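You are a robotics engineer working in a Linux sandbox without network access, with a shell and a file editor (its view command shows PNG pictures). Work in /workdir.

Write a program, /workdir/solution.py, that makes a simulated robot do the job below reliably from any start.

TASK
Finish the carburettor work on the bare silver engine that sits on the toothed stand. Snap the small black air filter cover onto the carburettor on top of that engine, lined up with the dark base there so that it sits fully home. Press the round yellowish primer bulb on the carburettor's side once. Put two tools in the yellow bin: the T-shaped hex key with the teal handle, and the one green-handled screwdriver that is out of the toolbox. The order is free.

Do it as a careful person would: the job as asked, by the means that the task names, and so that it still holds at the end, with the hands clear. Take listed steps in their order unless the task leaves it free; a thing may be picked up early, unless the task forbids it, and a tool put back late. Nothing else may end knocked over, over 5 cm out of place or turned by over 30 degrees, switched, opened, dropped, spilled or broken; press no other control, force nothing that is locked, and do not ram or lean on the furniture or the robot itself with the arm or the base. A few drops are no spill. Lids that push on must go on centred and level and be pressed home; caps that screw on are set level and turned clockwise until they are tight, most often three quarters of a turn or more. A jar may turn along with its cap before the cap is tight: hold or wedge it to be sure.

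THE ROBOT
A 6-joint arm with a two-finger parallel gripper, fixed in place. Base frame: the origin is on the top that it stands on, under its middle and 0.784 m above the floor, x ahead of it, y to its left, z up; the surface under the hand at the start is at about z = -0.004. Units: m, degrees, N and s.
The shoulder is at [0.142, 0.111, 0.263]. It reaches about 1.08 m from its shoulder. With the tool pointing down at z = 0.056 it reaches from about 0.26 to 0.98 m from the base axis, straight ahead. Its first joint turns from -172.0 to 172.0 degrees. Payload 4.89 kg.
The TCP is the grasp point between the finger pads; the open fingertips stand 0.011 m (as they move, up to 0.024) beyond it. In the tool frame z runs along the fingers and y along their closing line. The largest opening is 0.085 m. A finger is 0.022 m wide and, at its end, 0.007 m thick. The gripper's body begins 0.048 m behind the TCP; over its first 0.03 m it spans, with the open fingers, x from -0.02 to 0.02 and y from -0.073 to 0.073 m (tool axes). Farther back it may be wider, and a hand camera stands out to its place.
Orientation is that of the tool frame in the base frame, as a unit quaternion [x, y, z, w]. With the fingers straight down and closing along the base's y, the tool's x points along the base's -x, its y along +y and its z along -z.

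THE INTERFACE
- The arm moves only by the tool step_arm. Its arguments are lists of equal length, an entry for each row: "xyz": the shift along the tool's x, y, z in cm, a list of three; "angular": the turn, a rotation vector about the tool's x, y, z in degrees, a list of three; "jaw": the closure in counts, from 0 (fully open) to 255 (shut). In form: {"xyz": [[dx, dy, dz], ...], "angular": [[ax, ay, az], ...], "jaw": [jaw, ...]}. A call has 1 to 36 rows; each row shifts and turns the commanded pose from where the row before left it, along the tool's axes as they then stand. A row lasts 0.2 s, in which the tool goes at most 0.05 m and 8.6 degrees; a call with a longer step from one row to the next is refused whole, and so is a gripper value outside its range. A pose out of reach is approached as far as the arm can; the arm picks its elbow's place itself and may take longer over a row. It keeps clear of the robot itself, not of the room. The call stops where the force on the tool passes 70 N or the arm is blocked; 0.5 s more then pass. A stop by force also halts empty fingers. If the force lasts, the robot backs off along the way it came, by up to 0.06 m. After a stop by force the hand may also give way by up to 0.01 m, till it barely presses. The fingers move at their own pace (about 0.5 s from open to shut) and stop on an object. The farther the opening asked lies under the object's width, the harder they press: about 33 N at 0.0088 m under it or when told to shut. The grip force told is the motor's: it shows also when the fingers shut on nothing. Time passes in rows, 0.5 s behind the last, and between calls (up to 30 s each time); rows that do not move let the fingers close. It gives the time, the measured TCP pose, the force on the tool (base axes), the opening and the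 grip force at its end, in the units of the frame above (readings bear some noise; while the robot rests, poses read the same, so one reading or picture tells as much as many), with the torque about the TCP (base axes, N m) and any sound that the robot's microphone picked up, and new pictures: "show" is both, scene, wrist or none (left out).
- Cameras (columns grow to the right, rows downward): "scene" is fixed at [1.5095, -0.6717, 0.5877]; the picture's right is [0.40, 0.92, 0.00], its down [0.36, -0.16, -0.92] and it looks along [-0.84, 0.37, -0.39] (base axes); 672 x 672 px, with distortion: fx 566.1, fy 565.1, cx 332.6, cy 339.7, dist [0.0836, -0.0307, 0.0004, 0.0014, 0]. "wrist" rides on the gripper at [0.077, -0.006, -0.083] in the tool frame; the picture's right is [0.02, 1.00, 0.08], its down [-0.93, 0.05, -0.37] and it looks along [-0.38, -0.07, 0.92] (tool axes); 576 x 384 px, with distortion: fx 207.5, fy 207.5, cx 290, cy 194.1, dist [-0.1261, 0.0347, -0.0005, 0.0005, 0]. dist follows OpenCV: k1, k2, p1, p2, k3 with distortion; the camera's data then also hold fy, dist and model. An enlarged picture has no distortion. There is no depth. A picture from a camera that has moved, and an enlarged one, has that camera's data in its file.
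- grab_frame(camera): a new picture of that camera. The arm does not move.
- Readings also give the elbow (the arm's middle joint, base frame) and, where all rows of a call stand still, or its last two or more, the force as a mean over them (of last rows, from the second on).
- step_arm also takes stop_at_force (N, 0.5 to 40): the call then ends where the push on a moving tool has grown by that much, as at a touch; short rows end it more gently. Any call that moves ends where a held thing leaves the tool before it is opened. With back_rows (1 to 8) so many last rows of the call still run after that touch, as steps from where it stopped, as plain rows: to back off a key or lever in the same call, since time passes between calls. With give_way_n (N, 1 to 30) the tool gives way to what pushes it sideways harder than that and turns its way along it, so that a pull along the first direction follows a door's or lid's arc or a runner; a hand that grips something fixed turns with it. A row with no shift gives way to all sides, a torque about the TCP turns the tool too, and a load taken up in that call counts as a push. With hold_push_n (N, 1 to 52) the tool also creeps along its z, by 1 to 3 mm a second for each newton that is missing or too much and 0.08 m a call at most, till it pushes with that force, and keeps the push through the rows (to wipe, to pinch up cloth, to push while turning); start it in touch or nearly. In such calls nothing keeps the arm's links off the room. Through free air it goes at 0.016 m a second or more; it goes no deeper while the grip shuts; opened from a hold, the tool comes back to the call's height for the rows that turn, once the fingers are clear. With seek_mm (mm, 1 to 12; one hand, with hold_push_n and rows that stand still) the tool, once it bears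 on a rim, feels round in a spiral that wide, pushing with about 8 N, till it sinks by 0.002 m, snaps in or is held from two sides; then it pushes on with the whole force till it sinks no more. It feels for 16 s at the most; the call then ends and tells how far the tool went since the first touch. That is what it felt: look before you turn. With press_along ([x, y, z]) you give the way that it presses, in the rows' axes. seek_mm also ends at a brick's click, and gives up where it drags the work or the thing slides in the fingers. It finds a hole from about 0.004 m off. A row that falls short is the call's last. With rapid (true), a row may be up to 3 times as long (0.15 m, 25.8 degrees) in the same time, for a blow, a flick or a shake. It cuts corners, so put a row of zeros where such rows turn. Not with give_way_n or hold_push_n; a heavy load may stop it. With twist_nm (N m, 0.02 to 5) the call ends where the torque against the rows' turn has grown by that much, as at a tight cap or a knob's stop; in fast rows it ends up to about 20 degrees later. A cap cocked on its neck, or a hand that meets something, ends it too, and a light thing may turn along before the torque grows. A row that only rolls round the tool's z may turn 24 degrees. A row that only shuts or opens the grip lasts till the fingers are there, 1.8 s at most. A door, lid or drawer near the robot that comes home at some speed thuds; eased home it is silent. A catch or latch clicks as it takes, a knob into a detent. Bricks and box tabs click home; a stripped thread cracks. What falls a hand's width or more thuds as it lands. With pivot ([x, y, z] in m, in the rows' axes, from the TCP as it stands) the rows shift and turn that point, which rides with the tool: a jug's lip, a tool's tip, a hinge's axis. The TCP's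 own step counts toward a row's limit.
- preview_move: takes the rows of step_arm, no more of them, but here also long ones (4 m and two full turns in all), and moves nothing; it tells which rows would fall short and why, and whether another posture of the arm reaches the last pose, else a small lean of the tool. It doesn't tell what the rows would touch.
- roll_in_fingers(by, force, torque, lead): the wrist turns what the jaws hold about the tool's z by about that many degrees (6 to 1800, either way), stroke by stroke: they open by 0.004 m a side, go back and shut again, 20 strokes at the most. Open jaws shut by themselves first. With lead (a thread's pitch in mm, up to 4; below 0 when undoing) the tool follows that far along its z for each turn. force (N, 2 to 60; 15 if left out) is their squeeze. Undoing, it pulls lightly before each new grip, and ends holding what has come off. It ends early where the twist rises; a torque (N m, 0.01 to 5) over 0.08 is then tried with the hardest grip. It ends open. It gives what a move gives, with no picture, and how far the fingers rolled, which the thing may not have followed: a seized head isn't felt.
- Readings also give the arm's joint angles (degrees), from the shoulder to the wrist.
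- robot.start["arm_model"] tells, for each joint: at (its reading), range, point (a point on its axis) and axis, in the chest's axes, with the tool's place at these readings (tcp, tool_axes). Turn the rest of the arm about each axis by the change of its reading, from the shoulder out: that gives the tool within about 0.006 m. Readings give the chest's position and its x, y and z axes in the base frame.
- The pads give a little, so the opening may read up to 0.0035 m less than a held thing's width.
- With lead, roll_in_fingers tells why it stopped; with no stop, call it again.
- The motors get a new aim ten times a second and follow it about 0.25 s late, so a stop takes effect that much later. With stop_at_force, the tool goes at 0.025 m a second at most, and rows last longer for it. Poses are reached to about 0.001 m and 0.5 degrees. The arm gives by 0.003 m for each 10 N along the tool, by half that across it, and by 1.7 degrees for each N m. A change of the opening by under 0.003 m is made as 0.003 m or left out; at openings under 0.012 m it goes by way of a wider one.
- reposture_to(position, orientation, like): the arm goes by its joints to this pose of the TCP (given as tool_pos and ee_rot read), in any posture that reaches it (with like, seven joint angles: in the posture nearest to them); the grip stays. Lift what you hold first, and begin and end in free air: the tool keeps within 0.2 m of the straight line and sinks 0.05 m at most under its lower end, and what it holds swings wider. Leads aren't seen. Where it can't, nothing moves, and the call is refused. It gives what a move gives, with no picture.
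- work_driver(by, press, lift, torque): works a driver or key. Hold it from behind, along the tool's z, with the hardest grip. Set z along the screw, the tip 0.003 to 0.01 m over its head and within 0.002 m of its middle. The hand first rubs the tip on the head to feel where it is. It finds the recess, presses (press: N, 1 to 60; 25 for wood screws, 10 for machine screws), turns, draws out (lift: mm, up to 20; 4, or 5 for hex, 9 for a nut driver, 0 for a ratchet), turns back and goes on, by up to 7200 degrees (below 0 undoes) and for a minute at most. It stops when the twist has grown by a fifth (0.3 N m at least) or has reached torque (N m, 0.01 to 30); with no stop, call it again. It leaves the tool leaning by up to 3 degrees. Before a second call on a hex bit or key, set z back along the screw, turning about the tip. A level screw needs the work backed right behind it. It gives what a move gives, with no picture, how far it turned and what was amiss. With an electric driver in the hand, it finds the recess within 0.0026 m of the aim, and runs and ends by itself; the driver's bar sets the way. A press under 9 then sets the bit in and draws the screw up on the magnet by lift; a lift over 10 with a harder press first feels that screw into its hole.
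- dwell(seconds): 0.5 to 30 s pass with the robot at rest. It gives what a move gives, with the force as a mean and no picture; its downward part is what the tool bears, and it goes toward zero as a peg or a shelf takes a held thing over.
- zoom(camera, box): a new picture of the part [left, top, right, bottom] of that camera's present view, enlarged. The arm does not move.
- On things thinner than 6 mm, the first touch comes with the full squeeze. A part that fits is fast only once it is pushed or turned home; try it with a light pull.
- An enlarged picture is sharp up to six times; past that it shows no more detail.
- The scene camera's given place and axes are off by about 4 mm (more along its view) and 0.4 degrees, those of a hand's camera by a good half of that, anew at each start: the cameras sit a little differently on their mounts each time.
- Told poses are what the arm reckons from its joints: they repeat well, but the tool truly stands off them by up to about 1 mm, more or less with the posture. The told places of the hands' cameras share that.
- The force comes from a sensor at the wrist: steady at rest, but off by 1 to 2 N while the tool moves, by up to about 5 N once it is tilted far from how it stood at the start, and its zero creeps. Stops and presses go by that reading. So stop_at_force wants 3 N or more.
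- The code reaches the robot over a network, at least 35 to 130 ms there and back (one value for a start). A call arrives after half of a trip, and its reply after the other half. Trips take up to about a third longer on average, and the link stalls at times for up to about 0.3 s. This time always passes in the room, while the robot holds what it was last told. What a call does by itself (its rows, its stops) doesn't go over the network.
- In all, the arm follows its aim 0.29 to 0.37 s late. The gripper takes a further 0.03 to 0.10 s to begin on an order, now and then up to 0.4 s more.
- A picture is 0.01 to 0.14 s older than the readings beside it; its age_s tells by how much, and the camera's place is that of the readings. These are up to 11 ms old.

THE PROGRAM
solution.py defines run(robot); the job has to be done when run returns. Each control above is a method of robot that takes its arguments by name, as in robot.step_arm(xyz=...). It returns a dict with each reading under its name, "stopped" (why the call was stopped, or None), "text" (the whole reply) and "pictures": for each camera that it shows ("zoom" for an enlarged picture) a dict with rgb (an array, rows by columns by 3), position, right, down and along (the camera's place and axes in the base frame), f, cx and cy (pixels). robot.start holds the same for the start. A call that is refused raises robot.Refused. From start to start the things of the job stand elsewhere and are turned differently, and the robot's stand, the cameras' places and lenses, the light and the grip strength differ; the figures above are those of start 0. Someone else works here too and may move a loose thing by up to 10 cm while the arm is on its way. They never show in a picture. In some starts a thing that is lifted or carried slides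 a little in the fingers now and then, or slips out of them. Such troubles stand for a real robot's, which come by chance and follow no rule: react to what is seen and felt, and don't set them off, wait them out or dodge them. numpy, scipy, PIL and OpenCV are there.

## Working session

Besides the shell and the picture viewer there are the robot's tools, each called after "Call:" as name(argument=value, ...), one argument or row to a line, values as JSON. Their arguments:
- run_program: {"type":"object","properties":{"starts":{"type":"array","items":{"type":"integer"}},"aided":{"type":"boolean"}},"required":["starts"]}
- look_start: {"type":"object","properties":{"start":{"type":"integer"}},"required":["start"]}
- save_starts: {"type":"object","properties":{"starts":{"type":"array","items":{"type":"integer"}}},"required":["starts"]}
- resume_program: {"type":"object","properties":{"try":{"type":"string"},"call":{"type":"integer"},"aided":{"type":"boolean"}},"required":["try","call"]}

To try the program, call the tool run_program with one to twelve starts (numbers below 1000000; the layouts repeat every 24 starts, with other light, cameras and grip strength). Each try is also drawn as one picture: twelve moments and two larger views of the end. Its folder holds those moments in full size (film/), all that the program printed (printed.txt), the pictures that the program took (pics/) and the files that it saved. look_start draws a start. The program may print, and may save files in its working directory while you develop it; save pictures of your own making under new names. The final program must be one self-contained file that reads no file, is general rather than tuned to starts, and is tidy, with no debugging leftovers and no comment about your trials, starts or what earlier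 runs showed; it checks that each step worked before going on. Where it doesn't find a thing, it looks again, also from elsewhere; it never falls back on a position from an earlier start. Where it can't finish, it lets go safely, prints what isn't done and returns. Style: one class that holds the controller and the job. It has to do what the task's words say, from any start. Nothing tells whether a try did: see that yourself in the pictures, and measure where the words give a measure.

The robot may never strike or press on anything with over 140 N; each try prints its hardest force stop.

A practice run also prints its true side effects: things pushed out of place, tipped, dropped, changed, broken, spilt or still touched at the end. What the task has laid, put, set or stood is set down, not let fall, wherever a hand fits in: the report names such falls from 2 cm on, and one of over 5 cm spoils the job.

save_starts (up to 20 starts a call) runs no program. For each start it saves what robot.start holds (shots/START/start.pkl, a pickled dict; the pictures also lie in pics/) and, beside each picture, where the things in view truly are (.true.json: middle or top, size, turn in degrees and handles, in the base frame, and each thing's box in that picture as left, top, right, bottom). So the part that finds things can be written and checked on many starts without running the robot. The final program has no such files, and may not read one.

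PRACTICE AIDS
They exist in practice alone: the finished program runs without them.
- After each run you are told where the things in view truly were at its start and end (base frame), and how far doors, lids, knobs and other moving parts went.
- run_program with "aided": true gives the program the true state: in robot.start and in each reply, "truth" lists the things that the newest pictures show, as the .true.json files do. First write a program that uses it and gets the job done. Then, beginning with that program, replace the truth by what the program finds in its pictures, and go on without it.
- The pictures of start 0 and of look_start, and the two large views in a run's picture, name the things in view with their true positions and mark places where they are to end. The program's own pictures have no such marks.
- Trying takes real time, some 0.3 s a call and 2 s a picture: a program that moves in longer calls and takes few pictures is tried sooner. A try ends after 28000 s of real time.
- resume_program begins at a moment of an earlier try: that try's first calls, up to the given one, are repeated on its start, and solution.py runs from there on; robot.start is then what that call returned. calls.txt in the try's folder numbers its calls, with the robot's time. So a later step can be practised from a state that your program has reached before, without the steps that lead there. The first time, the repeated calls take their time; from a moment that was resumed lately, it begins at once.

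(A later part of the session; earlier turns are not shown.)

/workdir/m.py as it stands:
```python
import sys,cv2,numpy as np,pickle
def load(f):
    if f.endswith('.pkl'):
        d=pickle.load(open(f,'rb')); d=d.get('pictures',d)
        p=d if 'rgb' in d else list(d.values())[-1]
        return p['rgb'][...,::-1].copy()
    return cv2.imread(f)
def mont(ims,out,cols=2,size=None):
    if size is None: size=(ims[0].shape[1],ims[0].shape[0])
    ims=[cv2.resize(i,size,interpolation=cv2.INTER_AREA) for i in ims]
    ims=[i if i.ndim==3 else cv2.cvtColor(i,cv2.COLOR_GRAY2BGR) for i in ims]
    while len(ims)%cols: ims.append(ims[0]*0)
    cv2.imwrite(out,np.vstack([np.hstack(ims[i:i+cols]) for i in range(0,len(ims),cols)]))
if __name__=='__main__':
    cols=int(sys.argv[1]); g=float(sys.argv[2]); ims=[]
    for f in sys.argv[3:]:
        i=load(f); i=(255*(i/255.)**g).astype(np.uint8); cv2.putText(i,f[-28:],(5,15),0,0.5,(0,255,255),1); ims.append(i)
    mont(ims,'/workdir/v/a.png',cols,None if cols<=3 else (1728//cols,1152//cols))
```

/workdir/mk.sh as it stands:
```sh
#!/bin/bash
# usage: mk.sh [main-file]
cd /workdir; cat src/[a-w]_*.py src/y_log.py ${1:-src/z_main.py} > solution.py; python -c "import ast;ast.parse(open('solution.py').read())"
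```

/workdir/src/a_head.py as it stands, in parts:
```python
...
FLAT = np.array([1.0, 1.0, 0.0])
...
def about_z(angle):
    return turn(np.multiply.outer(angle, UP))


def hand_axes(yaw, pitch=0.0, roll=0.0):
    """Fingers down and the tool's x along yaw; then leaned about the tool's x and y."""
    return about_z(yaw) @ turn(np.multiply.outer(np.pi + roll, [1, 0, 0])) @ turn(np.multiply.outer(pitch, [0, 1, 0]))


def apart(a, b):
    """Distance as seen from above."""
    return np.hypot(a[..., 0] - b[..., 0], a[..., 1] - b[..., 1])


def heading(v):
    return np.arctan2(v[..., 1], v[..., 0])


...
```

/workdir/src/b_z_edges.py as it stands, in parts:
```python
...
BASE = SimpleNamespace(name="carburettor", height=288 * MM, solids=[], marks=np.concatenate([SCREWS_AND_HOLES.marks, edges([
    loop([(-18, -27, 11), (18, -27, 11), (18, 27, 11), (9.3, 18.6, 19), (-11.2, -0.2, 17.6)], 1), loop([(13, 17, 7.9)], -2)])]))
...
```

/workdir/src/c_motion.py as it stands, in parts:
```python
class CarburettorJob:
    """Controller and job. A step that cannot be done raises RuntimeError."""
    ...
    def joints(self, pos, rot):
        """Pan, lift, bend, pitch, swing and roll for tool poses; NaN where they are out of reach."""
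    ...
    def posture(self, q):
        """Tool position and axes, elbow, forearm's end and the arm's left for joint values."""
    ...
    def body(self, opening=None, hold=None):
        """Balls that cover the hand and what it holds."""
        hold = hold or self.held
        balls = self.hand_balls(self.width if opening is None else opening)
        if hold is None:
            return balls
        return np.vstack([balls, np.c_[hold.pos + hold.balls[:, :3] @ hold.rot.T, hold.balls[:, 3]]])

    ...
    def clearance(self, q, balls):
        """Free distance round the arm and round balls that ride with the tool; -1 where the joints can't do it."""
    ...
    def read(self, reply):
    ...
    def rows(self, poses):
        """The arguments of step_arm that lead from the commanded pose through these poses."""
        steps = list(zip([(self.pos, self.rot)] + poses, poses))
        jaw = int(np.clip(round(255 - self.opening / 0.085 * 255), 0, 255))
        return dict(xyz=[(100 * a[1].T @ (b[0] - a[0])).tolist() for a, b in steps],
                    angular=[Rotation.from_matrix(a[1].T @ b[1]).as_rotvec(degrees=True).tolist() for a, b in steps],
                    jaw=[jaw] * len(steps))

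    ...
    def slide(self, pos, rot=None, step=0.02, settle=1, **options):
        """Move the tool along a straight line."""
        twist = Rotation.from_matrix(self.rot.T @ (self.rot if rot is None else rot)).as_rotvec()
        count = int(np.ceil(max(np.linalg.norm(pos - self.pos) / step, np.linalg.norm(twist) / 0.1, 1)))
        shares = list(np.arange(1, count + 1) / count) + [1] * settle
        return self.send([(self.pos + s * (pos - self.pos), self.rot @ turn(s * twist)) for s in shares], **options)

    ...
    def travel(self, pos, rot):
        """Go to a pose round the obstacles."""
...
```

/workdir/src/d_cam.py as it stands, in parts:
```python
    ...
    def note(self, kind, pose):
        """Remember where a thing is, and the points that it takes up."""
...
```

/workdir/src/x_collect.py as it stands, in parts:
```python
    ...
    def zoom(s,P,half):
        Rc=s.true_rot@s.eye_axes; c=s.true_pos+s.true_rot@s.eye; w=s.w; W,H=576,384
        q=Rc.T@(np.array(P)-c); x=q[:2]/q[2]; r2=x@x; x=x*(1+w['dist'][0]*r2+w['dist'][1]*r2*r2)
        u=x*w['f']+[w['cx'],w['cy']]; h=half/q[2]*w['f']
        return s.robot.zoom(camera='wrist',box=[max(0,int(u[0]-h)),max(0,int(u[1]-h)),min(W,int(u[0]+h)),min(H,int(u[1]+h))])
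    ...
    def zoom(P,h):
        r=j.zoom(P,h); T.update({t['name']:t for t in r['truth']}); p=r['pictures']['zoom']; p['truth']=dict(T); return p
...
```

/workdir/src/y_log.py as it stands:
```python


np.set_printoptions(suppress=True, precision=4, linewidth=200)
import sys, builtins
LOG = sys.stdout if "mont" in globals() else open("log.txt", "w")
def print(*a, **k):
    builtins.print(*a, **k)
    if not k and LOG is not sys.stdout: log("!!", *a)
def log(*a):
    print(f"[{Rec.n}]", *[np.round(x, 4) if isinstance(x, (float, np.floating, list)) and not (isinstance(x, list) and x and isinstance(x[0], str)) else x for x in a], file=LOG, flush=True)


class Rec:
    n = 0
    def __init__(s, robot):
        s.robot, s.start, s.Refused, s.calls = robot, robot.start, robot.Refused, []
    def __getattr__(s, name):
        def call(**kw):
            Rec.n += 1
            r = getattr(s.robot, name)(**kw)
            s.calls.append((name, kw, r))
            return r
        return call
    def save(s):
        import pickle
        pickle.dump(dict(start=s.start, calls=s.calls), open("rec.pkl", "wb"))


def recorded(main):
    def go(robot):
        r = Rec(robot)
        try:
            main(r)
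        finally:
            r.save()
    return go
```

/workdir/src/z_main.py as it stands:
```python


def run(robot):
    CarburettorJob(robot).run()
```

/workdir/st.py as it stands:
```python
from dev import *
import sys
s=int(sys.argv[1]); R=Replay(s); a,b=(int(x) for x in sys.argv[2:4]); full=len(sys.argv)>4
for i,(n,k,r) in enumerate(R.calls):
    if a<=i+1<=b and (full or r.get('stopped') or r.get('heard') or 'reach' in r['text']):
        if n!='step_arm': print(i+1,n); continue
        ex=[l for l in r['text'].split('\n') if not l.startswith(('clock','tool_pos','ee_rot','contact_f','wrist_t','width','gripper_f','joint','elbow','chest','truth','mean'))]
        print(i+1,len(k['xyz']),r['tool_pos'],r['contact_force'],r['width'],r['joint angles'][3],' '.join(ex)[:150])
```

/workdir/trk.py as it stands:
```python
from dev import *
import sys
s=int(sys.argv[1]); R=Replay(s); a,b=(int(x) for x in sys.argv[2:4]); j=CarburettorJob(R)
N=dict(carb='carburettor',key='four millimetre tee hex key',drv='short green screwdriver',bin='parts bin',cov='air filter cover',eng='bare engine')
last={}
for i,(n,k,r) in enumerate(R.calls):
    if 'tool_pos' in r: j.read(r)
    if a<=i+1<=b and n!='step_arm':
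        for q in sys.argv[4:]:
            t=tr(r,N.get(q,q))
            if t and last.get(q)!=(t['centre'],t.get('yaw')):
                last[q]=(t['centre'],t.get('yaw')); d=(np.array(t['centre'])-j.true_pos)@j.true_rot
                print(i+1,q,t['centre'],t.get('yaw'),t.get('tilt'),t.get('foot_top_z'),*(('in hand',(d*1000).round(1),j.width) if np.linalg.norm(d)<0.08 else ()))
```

View /workdir/runs/021_start20/film.png

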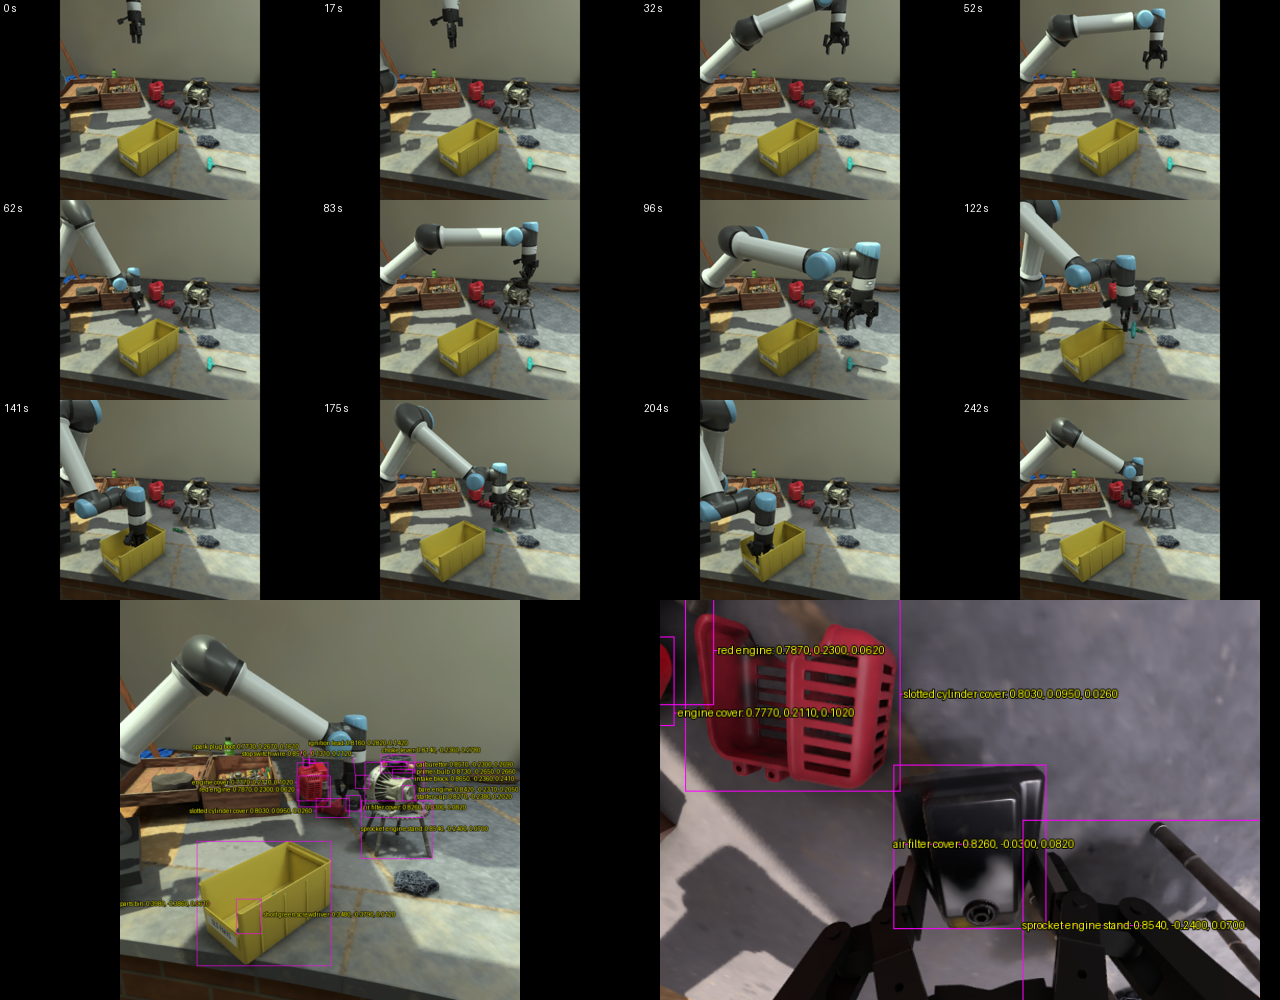

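```bash
cd /workdir; cat runs/021_start20/log.txt | cut -c1-200 | sed -n 6,30p; python trk.py 20 50 100 bin key; python st.py 20 64 78 full
```

```text
[44] table -0.0012 0.0001
[49] bulb True 5.4596 0.0061 -0.0698
[56] bin [ 0.465  -0.3916  0.0001 -1.1864] [0.15   0.2492 0.1209] 0.801
[61] hex key [ 0.7167 -0.6157  0.0001  5.5513] 0.9519 1.0
[61] plan 150 0.0 0.2428 (np.float64(0.0), array([ 0.028 , -0.    ,  0.0255]), array([ 0., -0., -1.]))
[63] hex key [ 0.7154 -0.6145  0.0001  5.5315] 1.1307 1.0
[67] gripped hex key 0.0044 [-0.11  0.01  0.18] 28.8 [-0.0001 -0.0011 -0.0002]
[68] berth [-0.      0.0207  0.0285] -110.0 [-0.  0. -1.]
[71] check bin [-0.0678  0.0058  0.     -0.012 ] 0.947
[75] bin [ 0.3973 -0.3854  0.0001 -1.2023] [0.1504 0.2492 0.121 ] 0.8533
[75] !! Trying again: the bin is no longer where it was.
[76] berth [0.     0.0207 0.0285] -70.0 [-0.  0. -1.]
[78] check bin [-0.0007 -0.0004  0.      0.0089] 0.9761
[85] put down hex key [ 0.0003 -0.0014 -0.0009] [-0.27  1.89  5.88]
[93] bin [ 0.3952 -0.3861  0.0001 -1.1922] [0.1504 0.2507 0.121 ] 0.8052
[94] hex key [ 0.3952 -0.4004  0.0023  3.865 ] 1.4921 1.0
[99] screwdriver [ 0.7098 -0.2998  0.0001  5.2826] 1.1602 1.0
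[99] plan 150 0.0 0.5371 (np.float64(0.0), array([ 0.035 , -0.    ,  0.0257]), array([ 0., -0., -1.]))
[101] screwdriver [ 0.7098 -0.2999  0.0001  5.2808] 1.2947 1.0
[105] gripped screwdriver 0.0188 [0.14 0.6  0.58] 32.7 [ 0.0002 -0.0014 -0.001 ]
[106] berth [-0.0059 -0.0669  0.0289] 120.0 [-0.1173  0.0926 -0.9888]
[109] check bin [0.0024 0.0009 0.     0.0051] 0.914
[114] put down screwdriver [-0.0001 -0.0007  0.0001] [1.76 0.68 5.57]
[122] bin [ 0.3966 -0.3839  0.0001 -1.1959] [0.1503 0.2506 0.121 ] 0.7987
[123] screwdriver [ 0.3477 -0.3789  0.0037  0.903 ] 1.2811 1.0
54 bin [0.467, -0.394, 0.061] -68.0 0 [0.0, 0.122]
54 key [0.717, -0.617, 0.009] -44.0 0 [0.0, 0.017]
71 bin [0.398, -0.386, 0.061] -69.0 0 [0.0, 0.122]
71 key [0.455, -0.387, 0.151] -178.0 30 [0.121, 0.181] in hand [29.3 -1.  18.3] 0.004
73 key [0.554, -0.359, 0.363] -160.0 30 [0.332, 0.393] in hand [29.5 -0.2 18.1] 0.004
75 key [0.544, -0.316, 0.361] -160.0 30 [0.331, 0.392] in hand [29.5 -0.2 18.9] 0.004
78 key [0.394, -0.399, 0.151] -139.0 30 [0.12, 0.181] in hand [29.8 -0.1 18.3] 0.004
91 key [0.395, -0.4, 0.012] -139.0 0 [0.004, 0.021]
64 3 [0.6952, -0.5969, 0.0956] [0.6, 0.1, 0.3] 0.0216 40.8 
65 16 [0.6949, -0.5965, 0.0254] [0.1, 0.1, 0.2] 0.0216 42.4 
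66 1 [0.6949, -0.5966, 0.0254] [-0.2, -0.1, 0.1] 0.0044 42.4 
67 2 [0.6949, -0.5965, 0.0254] [0.1, 0.5, -0.1] 0.0044 42.4 
68 1 [0.6947, -0.5965, 0.0303] [0.1, 0.2, -0.5] 0.0044 42.4 
69 36 [0.5256, -0.4341, 0.1598] [-0.4, 0.0, -0.6] 0.004 97.2 
70 10 [0.4843, -0.385, 0.1692] [0.1, -0.1, -0.7] 0.004 107.9 
71 grab_frame
72 12 [0.5817, -0.3487, 0.381] [-0.4, 0.4, -0.4] 0.004 79.9 
73 grab_frame
74 3 [0.5717, -0.3056, 0.3798] [0.0, -0.2, -0.9] 0.004 85.6 
75 grab_frame
76 2 [0.5714, -0.3055, 0.4103] [0.1, 0.5, -0.6] 0.004 81.7 
77 14 [0.4163, -0.3793, 0.1694] [0.5, 0.2, -0.4] 0.004 116.7 
78 grab_frame
```

```bash
cd /workdir && for s in 9 13; do grep -E "bin|!!" runs/020_start$s/log.txt | cut -c1-200; python trk.py $s 0 200 bin; done; grep -E "cover|!!" runs/020_start14/log.txt | cut -c1-200; python trk.py 14 0 200 cov; grep -E "bin|!!|plan" runs/021_start21/log.txt | cut -c1-200 | head -12;  grep -E "screwd|!!|plan" runs/020_start11/log.txt | cut -c1-200 | head -12; python st.py 11 100 150
```

```text
[63] bin [ 0.815  -0.4478 -0.0028  2.7662] [0.1376 0.2066 0.1187] 0.7397
[77] check bin [0.0052 0.0165 0.     0.0022] 0.9076
[81] bin [ 0.8139 -0.4479 -0.0028  2.7656] [0.1385 0.2053 0.1189] 0.6824
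[81] !! Trying again: the bin is no longer where it was.
[84] check bin [-0.0037 -0.0097  0.      0.0033] 0.7732
[100] bin [ 0.8133 -0.4469 -0.0028  2.7639] [0.1392 0.2053 0.1189] 0.758
[116] check bin [ 0.0027 -0.0009  0.      0.0027] 0.891
[135] bin [ 0.8138 -0.4484 -0.0028  2.765 ] [0.1399 0.2053 0.1189] 0.7511
2 bin [0.819, -0.438, 0.055] 159.0 0 [-0.003, 0.113]
[56] bin [ 0.514  -0.048  -0.0041 -1.7331] [0.1457 0.224  0.1269] 0.7594
[71] check bin [ 0.0409 -0.0083  0.     -0.0013] 0.8375
[75] bin [ 0.5161 -0.0481 -0.0041 -1.7321] [0.1457 0.224  0.127 ] 0.8075
[75] !! Trying again: the bin is no longer where it was.
[78] check bin [ 0.04   -0.0084  0.     -0.0025] 0.8417
[82] bin [ 0.5162 -0.0478 -0.0041 -1.7332] [0.1457 0.2239 0.127 ] 0.8099
[82] !! Trying again: the bin is no longer where it was.
[85] check bin [ 0.0394 -0.0087  0.     -0.0008] 0.843
[89] bin [ 0.5162 -0.0479 -0.0041 -1.733 ] [0.1458 0.2238 0.127 ] 0.8081
[89] !! Trying again: the bin is no longer where it was.
[113] check bin [ 0.0009 -0.0017  0.     -0.0031] 0.9171
[123] bin [ 0.515  -0.0494 -0.0041 -1.7359] [0.1467 0.224  0.1273] 0.7271
[138] check bin [-0.0011  0.0019  0.      0.0073] 0.8536
[148] bin [ 0.5139 -0.0468 -0.0041 -1.7339] [0.1476 0.2237 0.1274] 0.7504
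2 bin [0.515, -0.047, 0.06] -99.0 0 [-0.005, 0.125]
[124] air filter cover [ 0.3432 -0.3874 -0.0081  1.5266] 1.2293 1
[126] air filter cover [ 0.3516 -0.3887 -0.0081  1.4929] 0.5494 1
[126] !! Trying again: the air filter cover is no longer where it was.
[132] air filter cover [ 0.3427 -0.387  -0.0081  1.521 ] 1.2182 1
[134] air filter cover [ 0.3517 -0.3887 -0.0081  1.4934] 0.5542 1
[134] !! Trying again: the air filter cover is no longer where it was.
[140] air filter cover [ 0.3426 -0.3871 -0.0081  1.5222] 1.2238 1
[142] air filter cover [ 0.3432 -0.3875 -0.0081  1.5286] 1.3123 1
[146] gripped air filter cover 0.0554 [-0.34  0.99 -0.93] 44.5 [0.0005 0.0027 0.0019]
31 cov [0.342, -0.387, 0.004] 87.0 0 [-0.009, 0.018]
150 cov [0.419, -0.195, 0.339] -110.0 5 [0.322, 0.356] in hand [12.9 -0.3 15.6] 0.054
152 cov [0.497, -0.233, 0.322] -123.0 1 [0.308, 0.337] in hand [12.6  0.7 15.7] 0.054
163 cov [0.489, -0.231, 0.292] -123.0 1 [0.278, 0.307] in hand [13.2  0.3 15.6] 0.054
[56] bin [ 0.7467 -0.7158  0.     -0.9363] [0.1486 0.2353 0.1362] 0.7195
[61] plan 150 0.0145 inf None
[65] bin [ 0.7443 -0.718   0.     -0.934 ] [0.1486 0.2343 0.1361] 0.7972
[65] shift yellow bin [0.0265 0.1142 0.0726] 0.7694 [ 0.2419 -0.327  -0.9135]
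[67] check bin [-0.0154  0.0165  0.      0.0323] 0.8445
[67] !! Trying again: the yellow bin is no longer where it was.
[73] plan 150 0.0 inf None
[97] plan 150 0.0 inf None
[121] plan 150 0.0 inf None
[144] plan 150 0.0 inf None
[161] !! Trying again: no way to bring the hex key to its place.
[168] plan 150 0.0 inf None
[69] plan 150 0.4872 inf None
[95] plan 150 0.0 0.0 (np.float64(0.0), array([ 0.028 , -0.    ,  0.0255]), array([ 0., -0., -1.]))
[125] screwdriver [ 0.9145 -0.2575 -0.0078  0.5419] 1.1657 1.0
[125] plan 1 1.9358 3.2962 (np.float64(1.9358151018431982), array([0.031 , 0.0014, 0.0373]), array([ 0.2079,  0.1361, -0.9686]))
[127] screwdriver [ 0.9137 -0.2577 -0.0078  0.5376] 1.3267 1.0
[129] !! Trying again: the fingers met something over the screwdriver.
[136] screwdriver [ 0.9144 -0.2578 -0.0078  0.5403] 1.2465 1.0
[136] plan 1 1.9798 3.3401 (np.float64(1.9797588858019235), array([0.031 , 0.0014, 0.0373]), array([ 0.2079,  0.1361, -0.9686]))
[138] screwdriver [ 0.9138 -0.2579 -0.0078  0.5376] 1.3385 1.0
[140] !! Trying again: the fingers met something over the screwdriver.
[147] screwdriver [ 0.9143 -0.2576 -0.0078  0.5405] 1.2886 1.0
[147] plan 1 1.9555 3.3159 (np.float64(1.9555330156515707), array([0.031 , 0.0014, 0.0373]), array([ 0.2079,  0.1361, -0.9686]))
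129 16 [0.8814, -0.2793, 0.0392] [-0.3, 0.2, 2.9] 0.0352 45.7 stopped in row 14: the force on the tool changed by as much as was asked; the commanded pose now lies on the row's line, as far along as the tool got
140 16 [0.8827, -0.2799, 0.0389] [-0.3, -1.2, 2.6] 0.0356 46.2 stopped in row 14: the force on the tool changed by as much as was asked; the commanded pose now lies on the row's line, as far along as the tool got
```

```bash
cd /workdir && cat > x2.py <<'E'
@recorded
def run(robot):
    j = CarburettorJob(robot)
    def prev(poses, label):
        try:
            r = robot.preview_move(**j.rows(poses)); log(label, r["text"][:400].replace("\n"," "))
        except robot.Refused as e: log(label, "REFUSED", e)
    q0 = j.joints(j.pos, j.rot)
    for end in (-170, 170):
        qs = np.tile(q0, (30, 1)); qs[:, 0] = np.linspace(q0[0], np.radians(end), 30)
        prev(list(zip(*j.posture(qs)[:2])), f"pan to {end} from {np.degrees(q0[0]):.0f}")
    for r, z, az in ((0.6, 0.5, -0.3), (0.85, 0.45, -0.9), (0.85, 0.45, 0.35)):
        pos, rot = j.shoulder * FLAT + about_z(az) @ [r, 0, z], hand_axes(np.pi + az)
        j.travel(pos, rot)
        robot.grab_frame(camera="scene")
        robot.zoom(camera="scene", box=[336, 0, 672, 336])
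    # look back at the own body
    pos, rot = np.array([0.45, 0.1, 0.62]), hand_axes(np.pi, 0.9)
    j.travel(pos, rot); robot.grab_frame(camera="wrist")
    for r, z in ((0.6, 0.55), (0.4, 0.65), (0.3, 0.7), (0.2, 0.7), (0.15, 0.7)):
        az = -0.7
        pos, rot = j.shoulder * FLAT + about_z(az) @ [r, 0, z], hand_axes(np.pi / 2 + az)
        j.slide(pos, rot)
        log(j.reply["joint angles"], j.reply["stopped"])
        a = j.reply["joint angles"]
        like = [np.degrees(az + np.arcsin(0.134 / r)) + 180, -a[1], 0, a[3], a[4], -90, 0]
        try:
            r = robot.reposture_to(position=list(map(float, pos)), orientation=list(map(float, Rotation.from_matrix(rot).as_quat())), like=list(map(float, like)))
            log(r["text"][:600]); j.read(r); j.pos, j.rot = j.true_pos, j.true_rot
        except robot.Refused as e: log("REFUSED", e)
E
./mk.sh x2.py
```

```text
(no output)
```

Call:
run_program(
  starts=[22],
  aided=true,
)

```text
start 22: the program crashed; ended at 3 s after 5 calls; force stops 0; side effects: none; picture: runs/022_start22/film.png
truly, at the start (base frame, m): carburettor middle [0.482, -0.22, 0.268], turned 54.0 degrees; primer bulb middle [0.496, -0.18, 0.264], slid to -0.0 (shut 0.0, open 0.006); four millimetre tee hex key middle [0.739, 0.027, 0.007], turned -10.0 degrees; parts bin middle [0.846, -0.695, 0.065], turned -57.0 degrees; short green screwdriver middle [0.877, -0.215, 0.006], turned -24.0 degrees; ignition lead middle [0.604, 0.19, 0.129]; spark plug boot middle [0.637, 0.218, 0.151], turned 109.0 degrees; throttle lever middle [0.463, -0.184, 0.264], turned to -0.0 degrees (shut 0.0, open 60.0); right carburettor screw middle [0.472, -0.192, 0.264], turned 54.0 degrees; spare engine spark plug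 middle [0.639, 0.225, 0.131], turned 109.0 degrees; second engine cover middle [0.606, 0.277, 0.106], turned 109.0 degrees; left carburettor screw middle [0.482, -0.22, 0.264], turned 54.0 degrees; spark plug middle [0.424, -0.159, 0.188], turned 54.0 degrees; intake block middle [0.477, -0.206, 0.239], turned 54.0 degrees; choke lever middle [0.51, -0.245, 0.277], turned to 0.0 degrees (shut 0.0, open 40.0); spare red engine middle [0.602, 0.264, 0.067], turned 109.0 degrees
truly, at the end (base frame, m): carburettor middle [0.482, -0.22, 0.268], turned 54.0 degrees; primer bulb middle [0.496, -0.18, 0.264], slid to -0.0 (shut 0.0, open 0.006); four millimetre tee hex key middle [0.739, 0.027, 0.007], turned -10.0 degrees; parts bin middle [0.846, -0.695, 0.065], turned -57.0 degrees; short green screwdriver middle [0.877, -0.215, 0.006], turned -24.0 degrees; choke lever middle [0.51, -0.245, 0.277], turned to 0.0 degrees (shut 0.0, open 40.0); left carburettor screw middle [0.482, -0.22, 0.264], turned 54.0 degrees; right carburettor screw middle [0.472, -0.192, 0.264], turned 54.0 degrees; throttle lever middle [0.463, -0.184, 0.264], turned to -0.0 degrees (shut 0.0, open 60.0); intake block middle [0.477, -0.206, 0.239], turned 54.0 degrees; starter cup middle [0.502, -0.235, 0.2], turned to -0.0 degrees (shut 0.0, open 360.0); bare engine middle [0.488, -0.227, 0.203], turned 54.0 degrees; spark plug middle [0.424, -0.159, 0.188], turned 54.0 degrees; stop switch wire middle [0.403, -0.283, 0.21]; sprocket engine stand middle [0.487, -0.212, 0.068], turned 89.0 degrees
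truly, parts that move: primer bulb slides from 0 (shut) to 6 (open) mm: -0 at the start, -0 to -0 on the way, -0 at the end; throttle lever turns from 0 (shut) to 60 (open) degrees: -0 at the start, -0 to -0 on the way, -0 at the end; choke lever turns from 0 (shut) to 40 (open) degrees: 0 at the start, 0 to 0 on the way, 0 at the end; starter cup turns from 0 (shut) to 360 (open) degrees: -0 at the start, -0 to -0 on the way, -0 at the end
Traceback (most recent call last):
  File "solution.py", line 1287, in go
    main(r)
    ~~~~^^^
  File "solution.py", line 1304, in run
    j.travel(pos, rot)
    ~~~~~~~~^^^^^^^^^^
  File "solution.py", line 648, in travel
    raise RuntimeError("no clear way for the arm")
RuntimeError: no clear way for the arm
```

```bash
cd /workdir && cat runs/022_start22/log.txt | cut -c1-500; ls runs/022_start22/pics; python m.py 3 0.7 runs/022_start22/pics/*zoom*.png runs/022_start22/pics/*wrist*.png
```

```text
[1] pan to -170 from -2 would fall short: row 20, 21, 22, 23, 24, 25, 26, 27, 28, 29, 30 (row 20: the arm would meet the robot's body; short by 0.022 m and 3.0 degrees; another posture of the arm reaches the last pose)
[2] pan to 170 from -2 would fall short: row 17, 18, 19, 20, 21, 22, 23, 24, 25, 26, 27, 28, 29, 30 (row 17: the arm would meet the robot's body; short by 0.031 m and 4.0 degrees; another posture of the arm reaches the last pose)
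000_scene.json
000_scene.png
000_wrist.json
000_wrist.png
004_scene.json
004_scene.png
005_zoom.json
005_zoom.png
```

```bash
cd /workdir && sed -i 's/(0.85, 0.45, -0.9), (0.85, 0.45, 0.35)/(0.75, 0.40, -0.9), (0.75, 0.40, 0.35)/' x2.py && ./mk.sh x2.py
```

```text
(no output)
```

Call:
run_program(
  starts=[19],
  aided=true,
)

```text
start 19: the program ran to its end; ended at 35 s after 23 calls; force stops 0; side effects: none; picture: runs/023_start19/film.png
truly, at the start (base frame, m): carburettor middle [0.842, -0.295, 0.266], turned -82.0 degrees; primer bulb middle [0.859, -0.334, 0.262], slid to -0.0 (shut 0.0, open 0.006); four millimetre tee hex key middle [0.73, -0.694, 0.005], turned 80.0 degrees; parts bin middle [0.314, -0.307, 0.06], turned -91.0 degrees; short green screwdriver middle [0.512, -0.565, 0.005], turned 88.0 degrees
truly, at the end (base frame, m): carburettor middle [0.842, -0.295, 0.266], turned -82.0 degrees; primer bulb middle [0.859, -0.334, 0.262], slid to -0.0 (shut 0.0, open 0.006); four millimetre tee hex key middle [0.73, -0.694, 0.005], turned 80.0 degrees; parts bin middle [0.314, -0.307, 0.06], turned -91.0 degrees; short green screwdriver middle [0.512, -0.565, 0.005], turned 88.0 degrees
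truly, parts that move: primer bulb slides from 0 (shut) to 6 (open) mm: -0 at the start, -0 to -0 on the way, -0 at the end; choke lever turns from 0 (shut) to 40 (open) degrees: 0 at the start, 0 to 0 on the way, 0 at the end; throttle lever turns from 0 (shut) to 60 (open) degrees: -0 at the start, -0 to -0 on the way, -0 at the end; starter cup turns from 0 (shut) to 360 (open) degrees: -0 at the start, -0 to -0 on the way, -0 at the end; red pliers handle turns from 0 (shut) to 32 (open) degrees: 0 at the start, 0 to 0 on the way, 0 at the end; teal pliers handle turns from 0 (shut) to 32 (open) degrees: -0 at the start, -0 to -0 on the way, -0 at the end
```

```bash
cd /workdir && cat runs/023_start19/log.txt | cut -c1-500; ls runs/023_start19/pics; python m.py 3 0.7 runs/023_start19/pics/*scene*.png runs/023_start19/pics/*wrist*.png
```

```text
[1] pan to -170 from -89 would fall short: row 11, 12, 13, 14, 15, 16, 17, 18, 19, 20, 21, 22, 23, 24, 25, 26, 27, 28, 29, 30 (row 11: the arm would meet the robot's body; short by 0.025 m and 3.0 degrees; another posture of the arm reaches the last pose)
[2] pan to 170 from -89 would fall short: row 25, 26, 27, 28, 29, 30 (row 25: the arm would meet the robot's body; short by 0.026 m and 3.0 degrees; another posture of the arm reaches the last pose)
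[14] [-53.1  15.2   0.   57.1  72.3  89.8  77. ] None
[15] clock: 24.0
tool_pos: [0.5188, -0.3866, 0.5501]
ee_rot: [0.907, 0.422, 0.002, -0.001]
contact_force: [-0.1, 0.5, 0.2]
wrist_torque: [-0.07, -0.02, 0.0]
width: 0.0852
gripper_force: 0.0
joint angles: [-53.1, 15.2, 0.0, 57.1, 72.3, 89.8, 77.0]
elbow: [0.1321, -0.0851, 0.6732]
chest position: [-0.0002, 0.0, 0.2629]
chest axes: [[1.0, 0.0, 0.0], [0.0, 1.0, 0.0], [0.0, 0.0, 1.0]]
[16] [-59.5  -7.6   0.   65.6  58.   90.2  70.6] None
[17] clock: 28.2
tool_pos: [0.3656, -0.2571, 0.6495]
ee_rot: [0.907, 0.422, -0.002, 0.0]
contact_force: [-0.1, 0.1, 0.2]
wrist_torque: [-0.03, -0.01, 0.0]
width: 0.0852
gripper_force: 0.1
joint angles: [-59.5, -7.5, 0.0, 65.6, 58.0, 90.2, 70.6]
elbow: [0.038, 0.052, 0.6839]
chest position: [-0.0002, 0.0, 0.2629]
chest axes: [[1.0, 0.0, 0.0], [0.0, 1.0, 0.0], [0.0, 0.0, 1.0]]
[18] [-67.2 -16.    0.   62.3  46.6  89.6  62.9] None
[19] clock: 31.2
tool_pos: [0.289, -0.1936, 0.7005]
ee_rot: [0.907, 0.422, -0.001, 0.0]
contact_force: [0.0, 0.4, -0.2]
wrist_torque: [-0.04, 0.01, 0.0]
width: 0.0852
gripper_force: 0.1
joint angles: [-66.7, -15.8, 0.0, 62.2, 46.5, 90.1, 63.4]
elbow: [0.021, 0.1089, 0.672]
chest position: [-0.0002, 0.0, 0.2629]
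chest axes: [[1.0, 0.0, 0.0], [0.0, 1.0, 0.0], [0.0, 0.0, 1.0]]
[20] [-81.9 -28.2   0.   67.5  39.5  90.   48.2] None
[21] REFUSED it found no way there; nothing moved
[22] [-104.7  -35.3    0.    67.6   32.1   89.8   25.5] None
[23] REFUSED it found no way there; nothing moved
000_scene.json
000_scene.png
000_wrist.json
000_wrist.png
004_scene.json
004_scene.png
005_zoom.json
005_zoom.png
007_scene.json
007_scene.png
008_zoom.json
008_zoom.png
011_scene.json
011_scene.png
012_zoom.json
012_zoom.png
014_wrist.json
014_wrist.png
```

View /workdir/v/a.png

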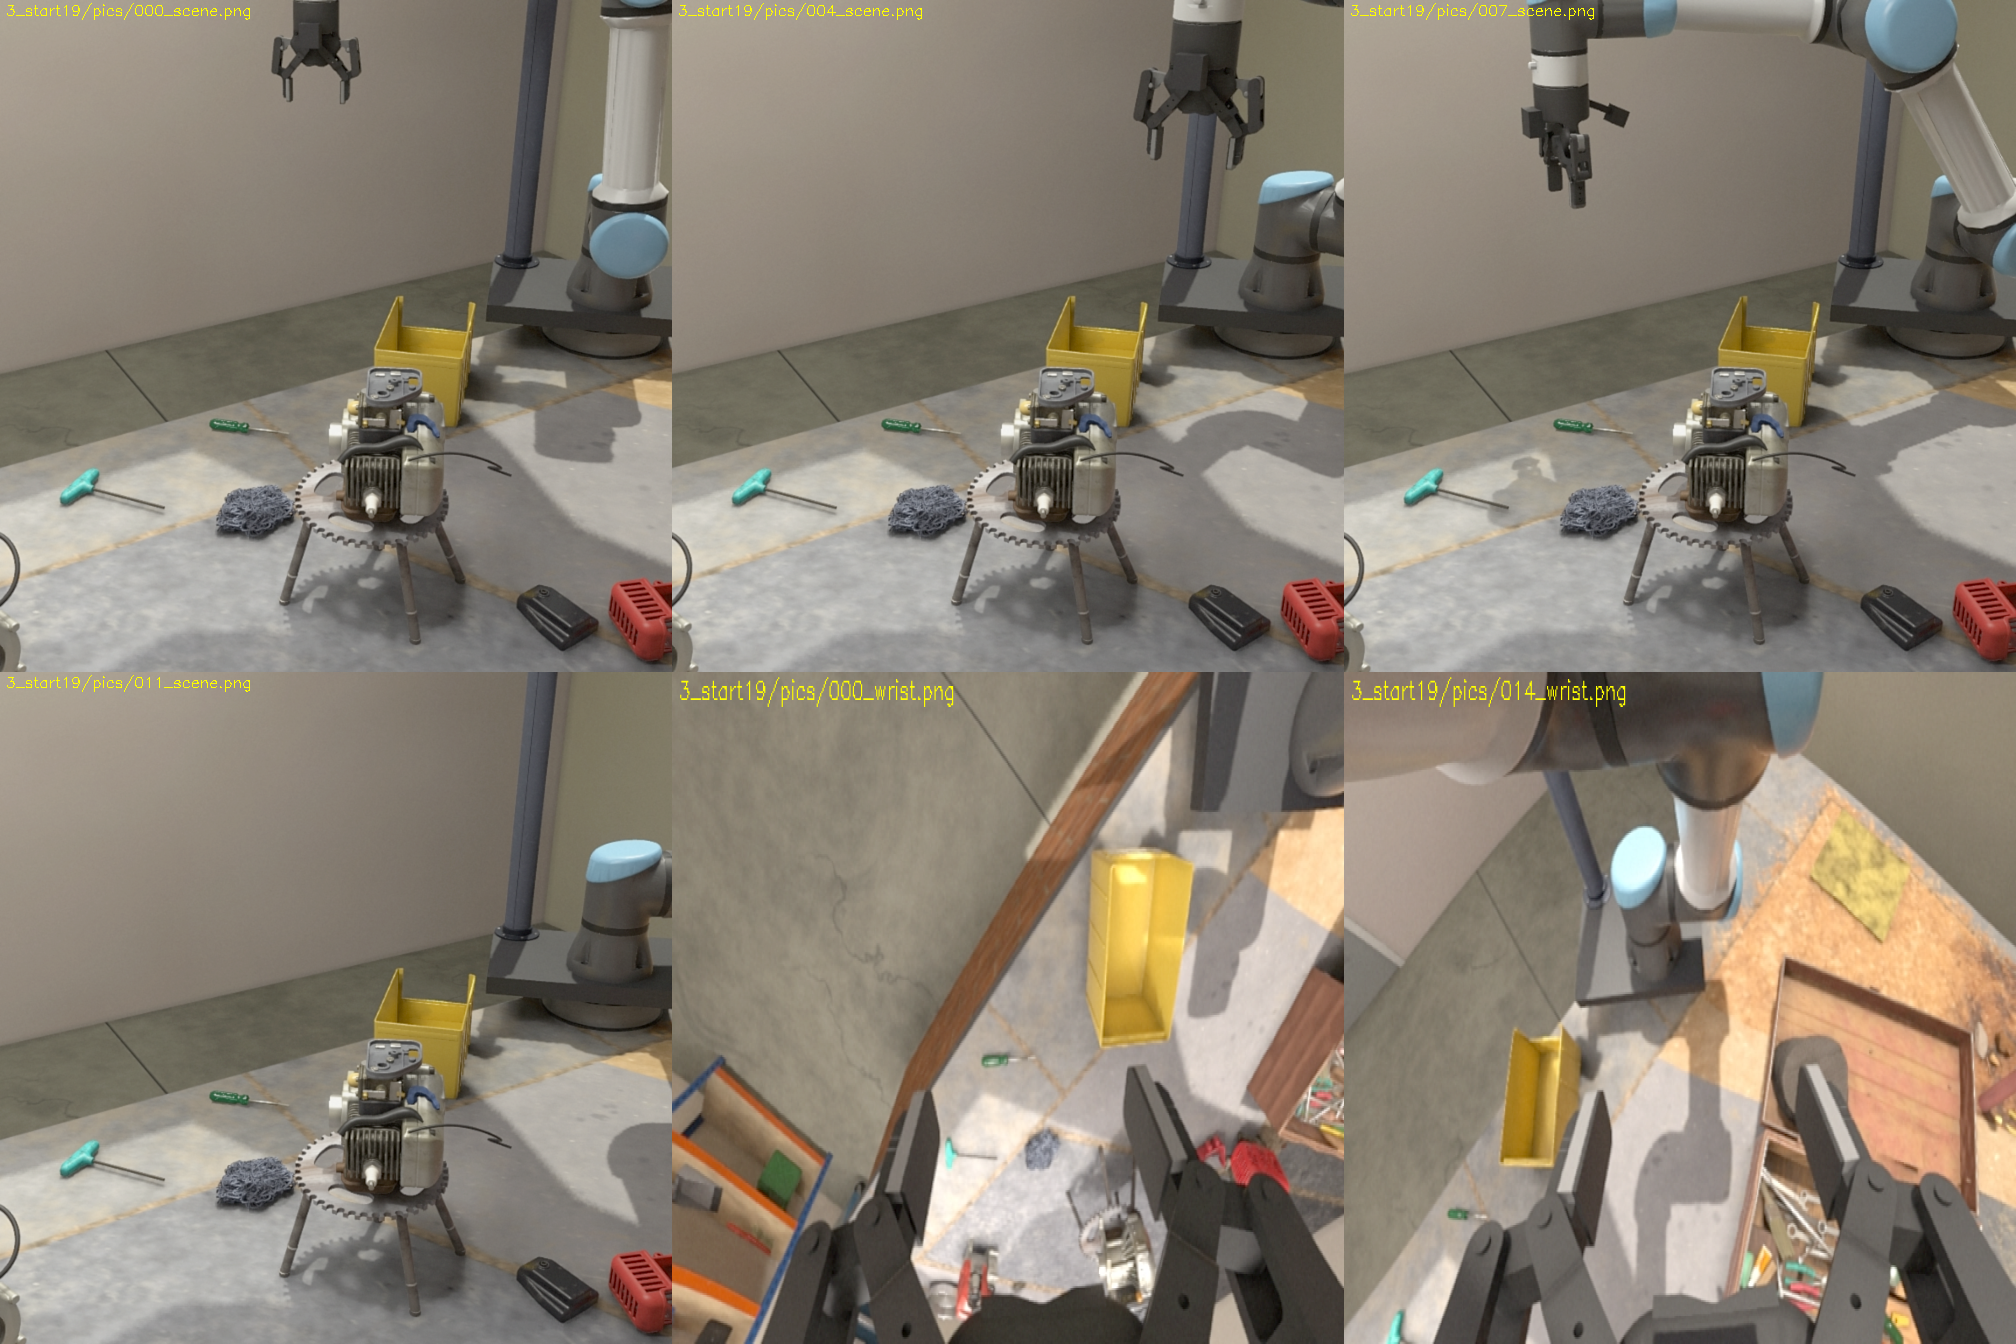

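```bash
cd /workdir && cat > x2.py <<'E'
@recorded
def run(robot):
    j = CarburettorJob(robot)
    c = next(t for t in robot.start["truth"] if t["name"] == "carburettor")
    yaw = np.radians(c["yaw"])
    base = np.r_[np.array(c["centre"]) + about_z(yaw) @ [-0.0045, -0.0044, 0.0195], yaw]
    j.note(BASE, base)
    az = heading(base[:3] - j.shoulder); R = apart(base, j.shoulder)
    def go(q, n):
        q0 = j.joints(j.pos, j.rot)
        qs = np.vstack([np.linspace(q0, q, n + 1)[1:], q, q])
        j.read(robot.step_arm(**j.rows(list(zip(*j.posture(qs)[:2])))))
        j.pos, j.rot = (j.true_pos, j.true_rot) if j.reply["stopped"] else j.posture(q)[:2]
    first = True
    out = []
    for bend in (25, 50):
        for off in np.arange(-0.075, 0.26, 0.025)[::1 if bend == 25 else -1]:
            q = np.array([az - np.arcsin(off / R), np.radians(32), np.radians(bend), 1.0, 0, 0])
            go(q, 33 if first else 8); first = False
            for lift in np.arange(32, 5, -0.3):
                q[1] = np.radians(lift)
                cl = j.clearance(q[None], j.body())[0]
                if cl > 0.008: continue
                go(q, 6 if np.linalg.norm(j.posture(q)[0] - j.pos) > 0.02 else 1)
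                lag = j.true_pos[2] - j.posture(q)[0][2]
                if "leant" in j.reply["text"] or j.reply["stopped"] or lag > 0.0025:
                    log(bend, round(off, 3), round(lift, 1), "model", cl, "lag", lag, [l for l in j.reply["text"].split("\n") if "leant" in l])
                    out.append((j.joints(j.true_pos, j.true_rot), base))
                    break
            else:
                log(bend, round(off, 3), "none")
            q[1] = np.radians(32); go(q, 10)
            t = next(t for t in robot.grab_frame(camera="scene")["truth"] if t["name"] == "carburettor")
            log("    carb", (np.array(t["centre"]) - c["centre"]) * 1000, t["yaw"] - c["yaw"])
    import pickle; pickle.dump(out, open("touch.pkl", "wb"))
E
./mk.sh x2.py
```

```text
(no output)
```

Call:
run_program(
  starts=[11,4],
  aided=true,
)

```text
start 11: the program ran to its end; ended at 813 s after 513 calls; force stops 0; side effects: none; picture: runs/024_start11/film.png
truly, at the start (base frame, m): carburettor middle [0.522, -0.199, 0.261], turned 58.0 degrees; primer bulb middle [0.533, -0.158, 0.258], slid to -0.0 (shut 0.0, open 0.006); four millimetre tee hex key middle [0.813, 0.165, 0.0], turned 179.0 degrees; parts bin middle [0.889, -0.508, 0.049], turned -23.0 degrees; short green screwdriver middle [0.914, -0.257, 0.0], turned 31.0 degrees; stop switch wire middle [0.448, -0.267, 0.204]; left carburettor screw middle [0.522, -0.198, 0.258], turned 58.0 degrees; throttle lever middle [0.5, -0.164, 0.258], turned to -0.0 degrees (shut 0.0, open 60.0); choke lever middle [0.552, -0.221, 0.27], turned to 0.0 degrees (shut 0.0, open 40.0); red engine cover screw middle [0.241, -0.556, 0.126], turned 35.0 degrees; intake block middle [0.516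, -0.184, 0.233], turned 58.0 degrees; spark plug boot middle [0.21, -0.594, 0.152], turned 35.0 degrees; ignition lead middle [0.17, -0.573, 0.134]; engine cover middle [0.248, -0.554, 0.094], turned 35.0 degrees; red stop wire middle [0.163, -0.557, 0.118]; bare engine middle [0.529, -0.205, 0.197], turned 58.0 degrees
truly, at the end (base frame, m): carburettor middle [0.521, -0.198, 0.261], turned 59.0 degrees; primer bulb middle [0.531, -0.157, 0.258], slid to -0.0 (shut 0.0, open 0.006); four millimetre tee hex key middle [0.813, 0.165, 0.0], turned 179.0 degrees; parts bin middle [0.89, -0.508, 0.049], turned -23.0 degrees; short green screwdriver middle [0.914, -0.257, 0.0], turned 31.0 degrees; oily cotton rag middle [0.734, -0.122, 0.006]
truly, parts that move: primer bulb slides from 0 (shut) to 6 (open) mm: -0 at the start, -0 to 0.2 on the way, -0 at the end; throttle lever turns from 0 (shut) to 60 (open) degrees: -0 at the start, -0 to -0 on the way, -0 at the end; choke lever turns from 0 (shut) to 40 (open) degrees: 0 at the start, 0 to 0 on the way, 0 at the end

start 4: the program ran to its end; ended at 766 s after 530 calls; force stops 0; side effects: none; picture: runs/024_start4/film.png
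truly, at the start (base frame, m): carburettor middle [0.459, -0.17, 0.261], turned 60.0 degrees; primer bulb middle [0.469, -0.129, 0.258], slid to -0.0 (shut 0.0, open 0.006); four millimetre tee hex key middle [0.788, 0.199, 0.001], turned 92.0 degrees; parts bin middle [0.79, -0.562, 0.054], turned -6.0 degrees; short green screwdriver middle [0.798, -0.351, 0.0], turned -114.0 degrees; choke lever middle [0.489, -0.191, 0.271], turned to 0.0 degrees (shut 0.0, open 40.0); left carburettor screw middle [0.459, -0.17, 0.258], turned 60.0 degrees; right carburettor screw middle [0.446, -0.143, 0.258], turned 60.0 degrees; throttle lever middle [0.436, -0.136, 0.258], turned to -0.0 degrees (shut 0.0, open 60.0); intake block middle [0.453, -0.156, 0.233], turned 60.0 degrees; starter cup middle [0.48, -0.182, 0.194], turned to 0.0 degrees (shut 0.0, open 360.0); bare engine middle [0.465, -0.176, 0.197], turned 60.0 degrees; spark plug middle [0.395, -0.115, 0.182], turned 60.0 degrees; stop switch wire middle [0.387, -0.24, 0.204]; sprocket engine stand middle [0.463, -0.161, 0.062], turned 95.0 degrees
truly, at the end (base frame, m): carburettor middle [0.457, -0.17, 0.261], turned 59.0 degrees; primer bulb middle [0.467, -0.129, 0.258], slid to -0.0 (shut 0.0, open 0.006); four millimetre tee hex key middle [0.788, 0.199, 0.001], turned 92.0 degrees; parts bin middle [0.789, -0.56, 0.054], turned -6.0 degrees; short green screwdriver middle [0.798, -0.351, 0.0], turned -114.0 degrees
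truly, parts that move: primer bulb slides from 0 (shut) to 6 (open) mm: -0 at the start, -0 to 1.3 on the way, -0 at the end; choke lever turns from 0 (shut) to 40 (open) degrees: 0 at the start, 0 to 0 on the way, 0 at the end; throttle lever turns from 0 (shut) to 60 (open) degrees: -0 at the start, -0 to -0 on the way, -0 at the end; starter cup turns from 0 (shut) to 360 (open) degrees: 0 at the start, 0 to 0 on the way, 0 at the end
```

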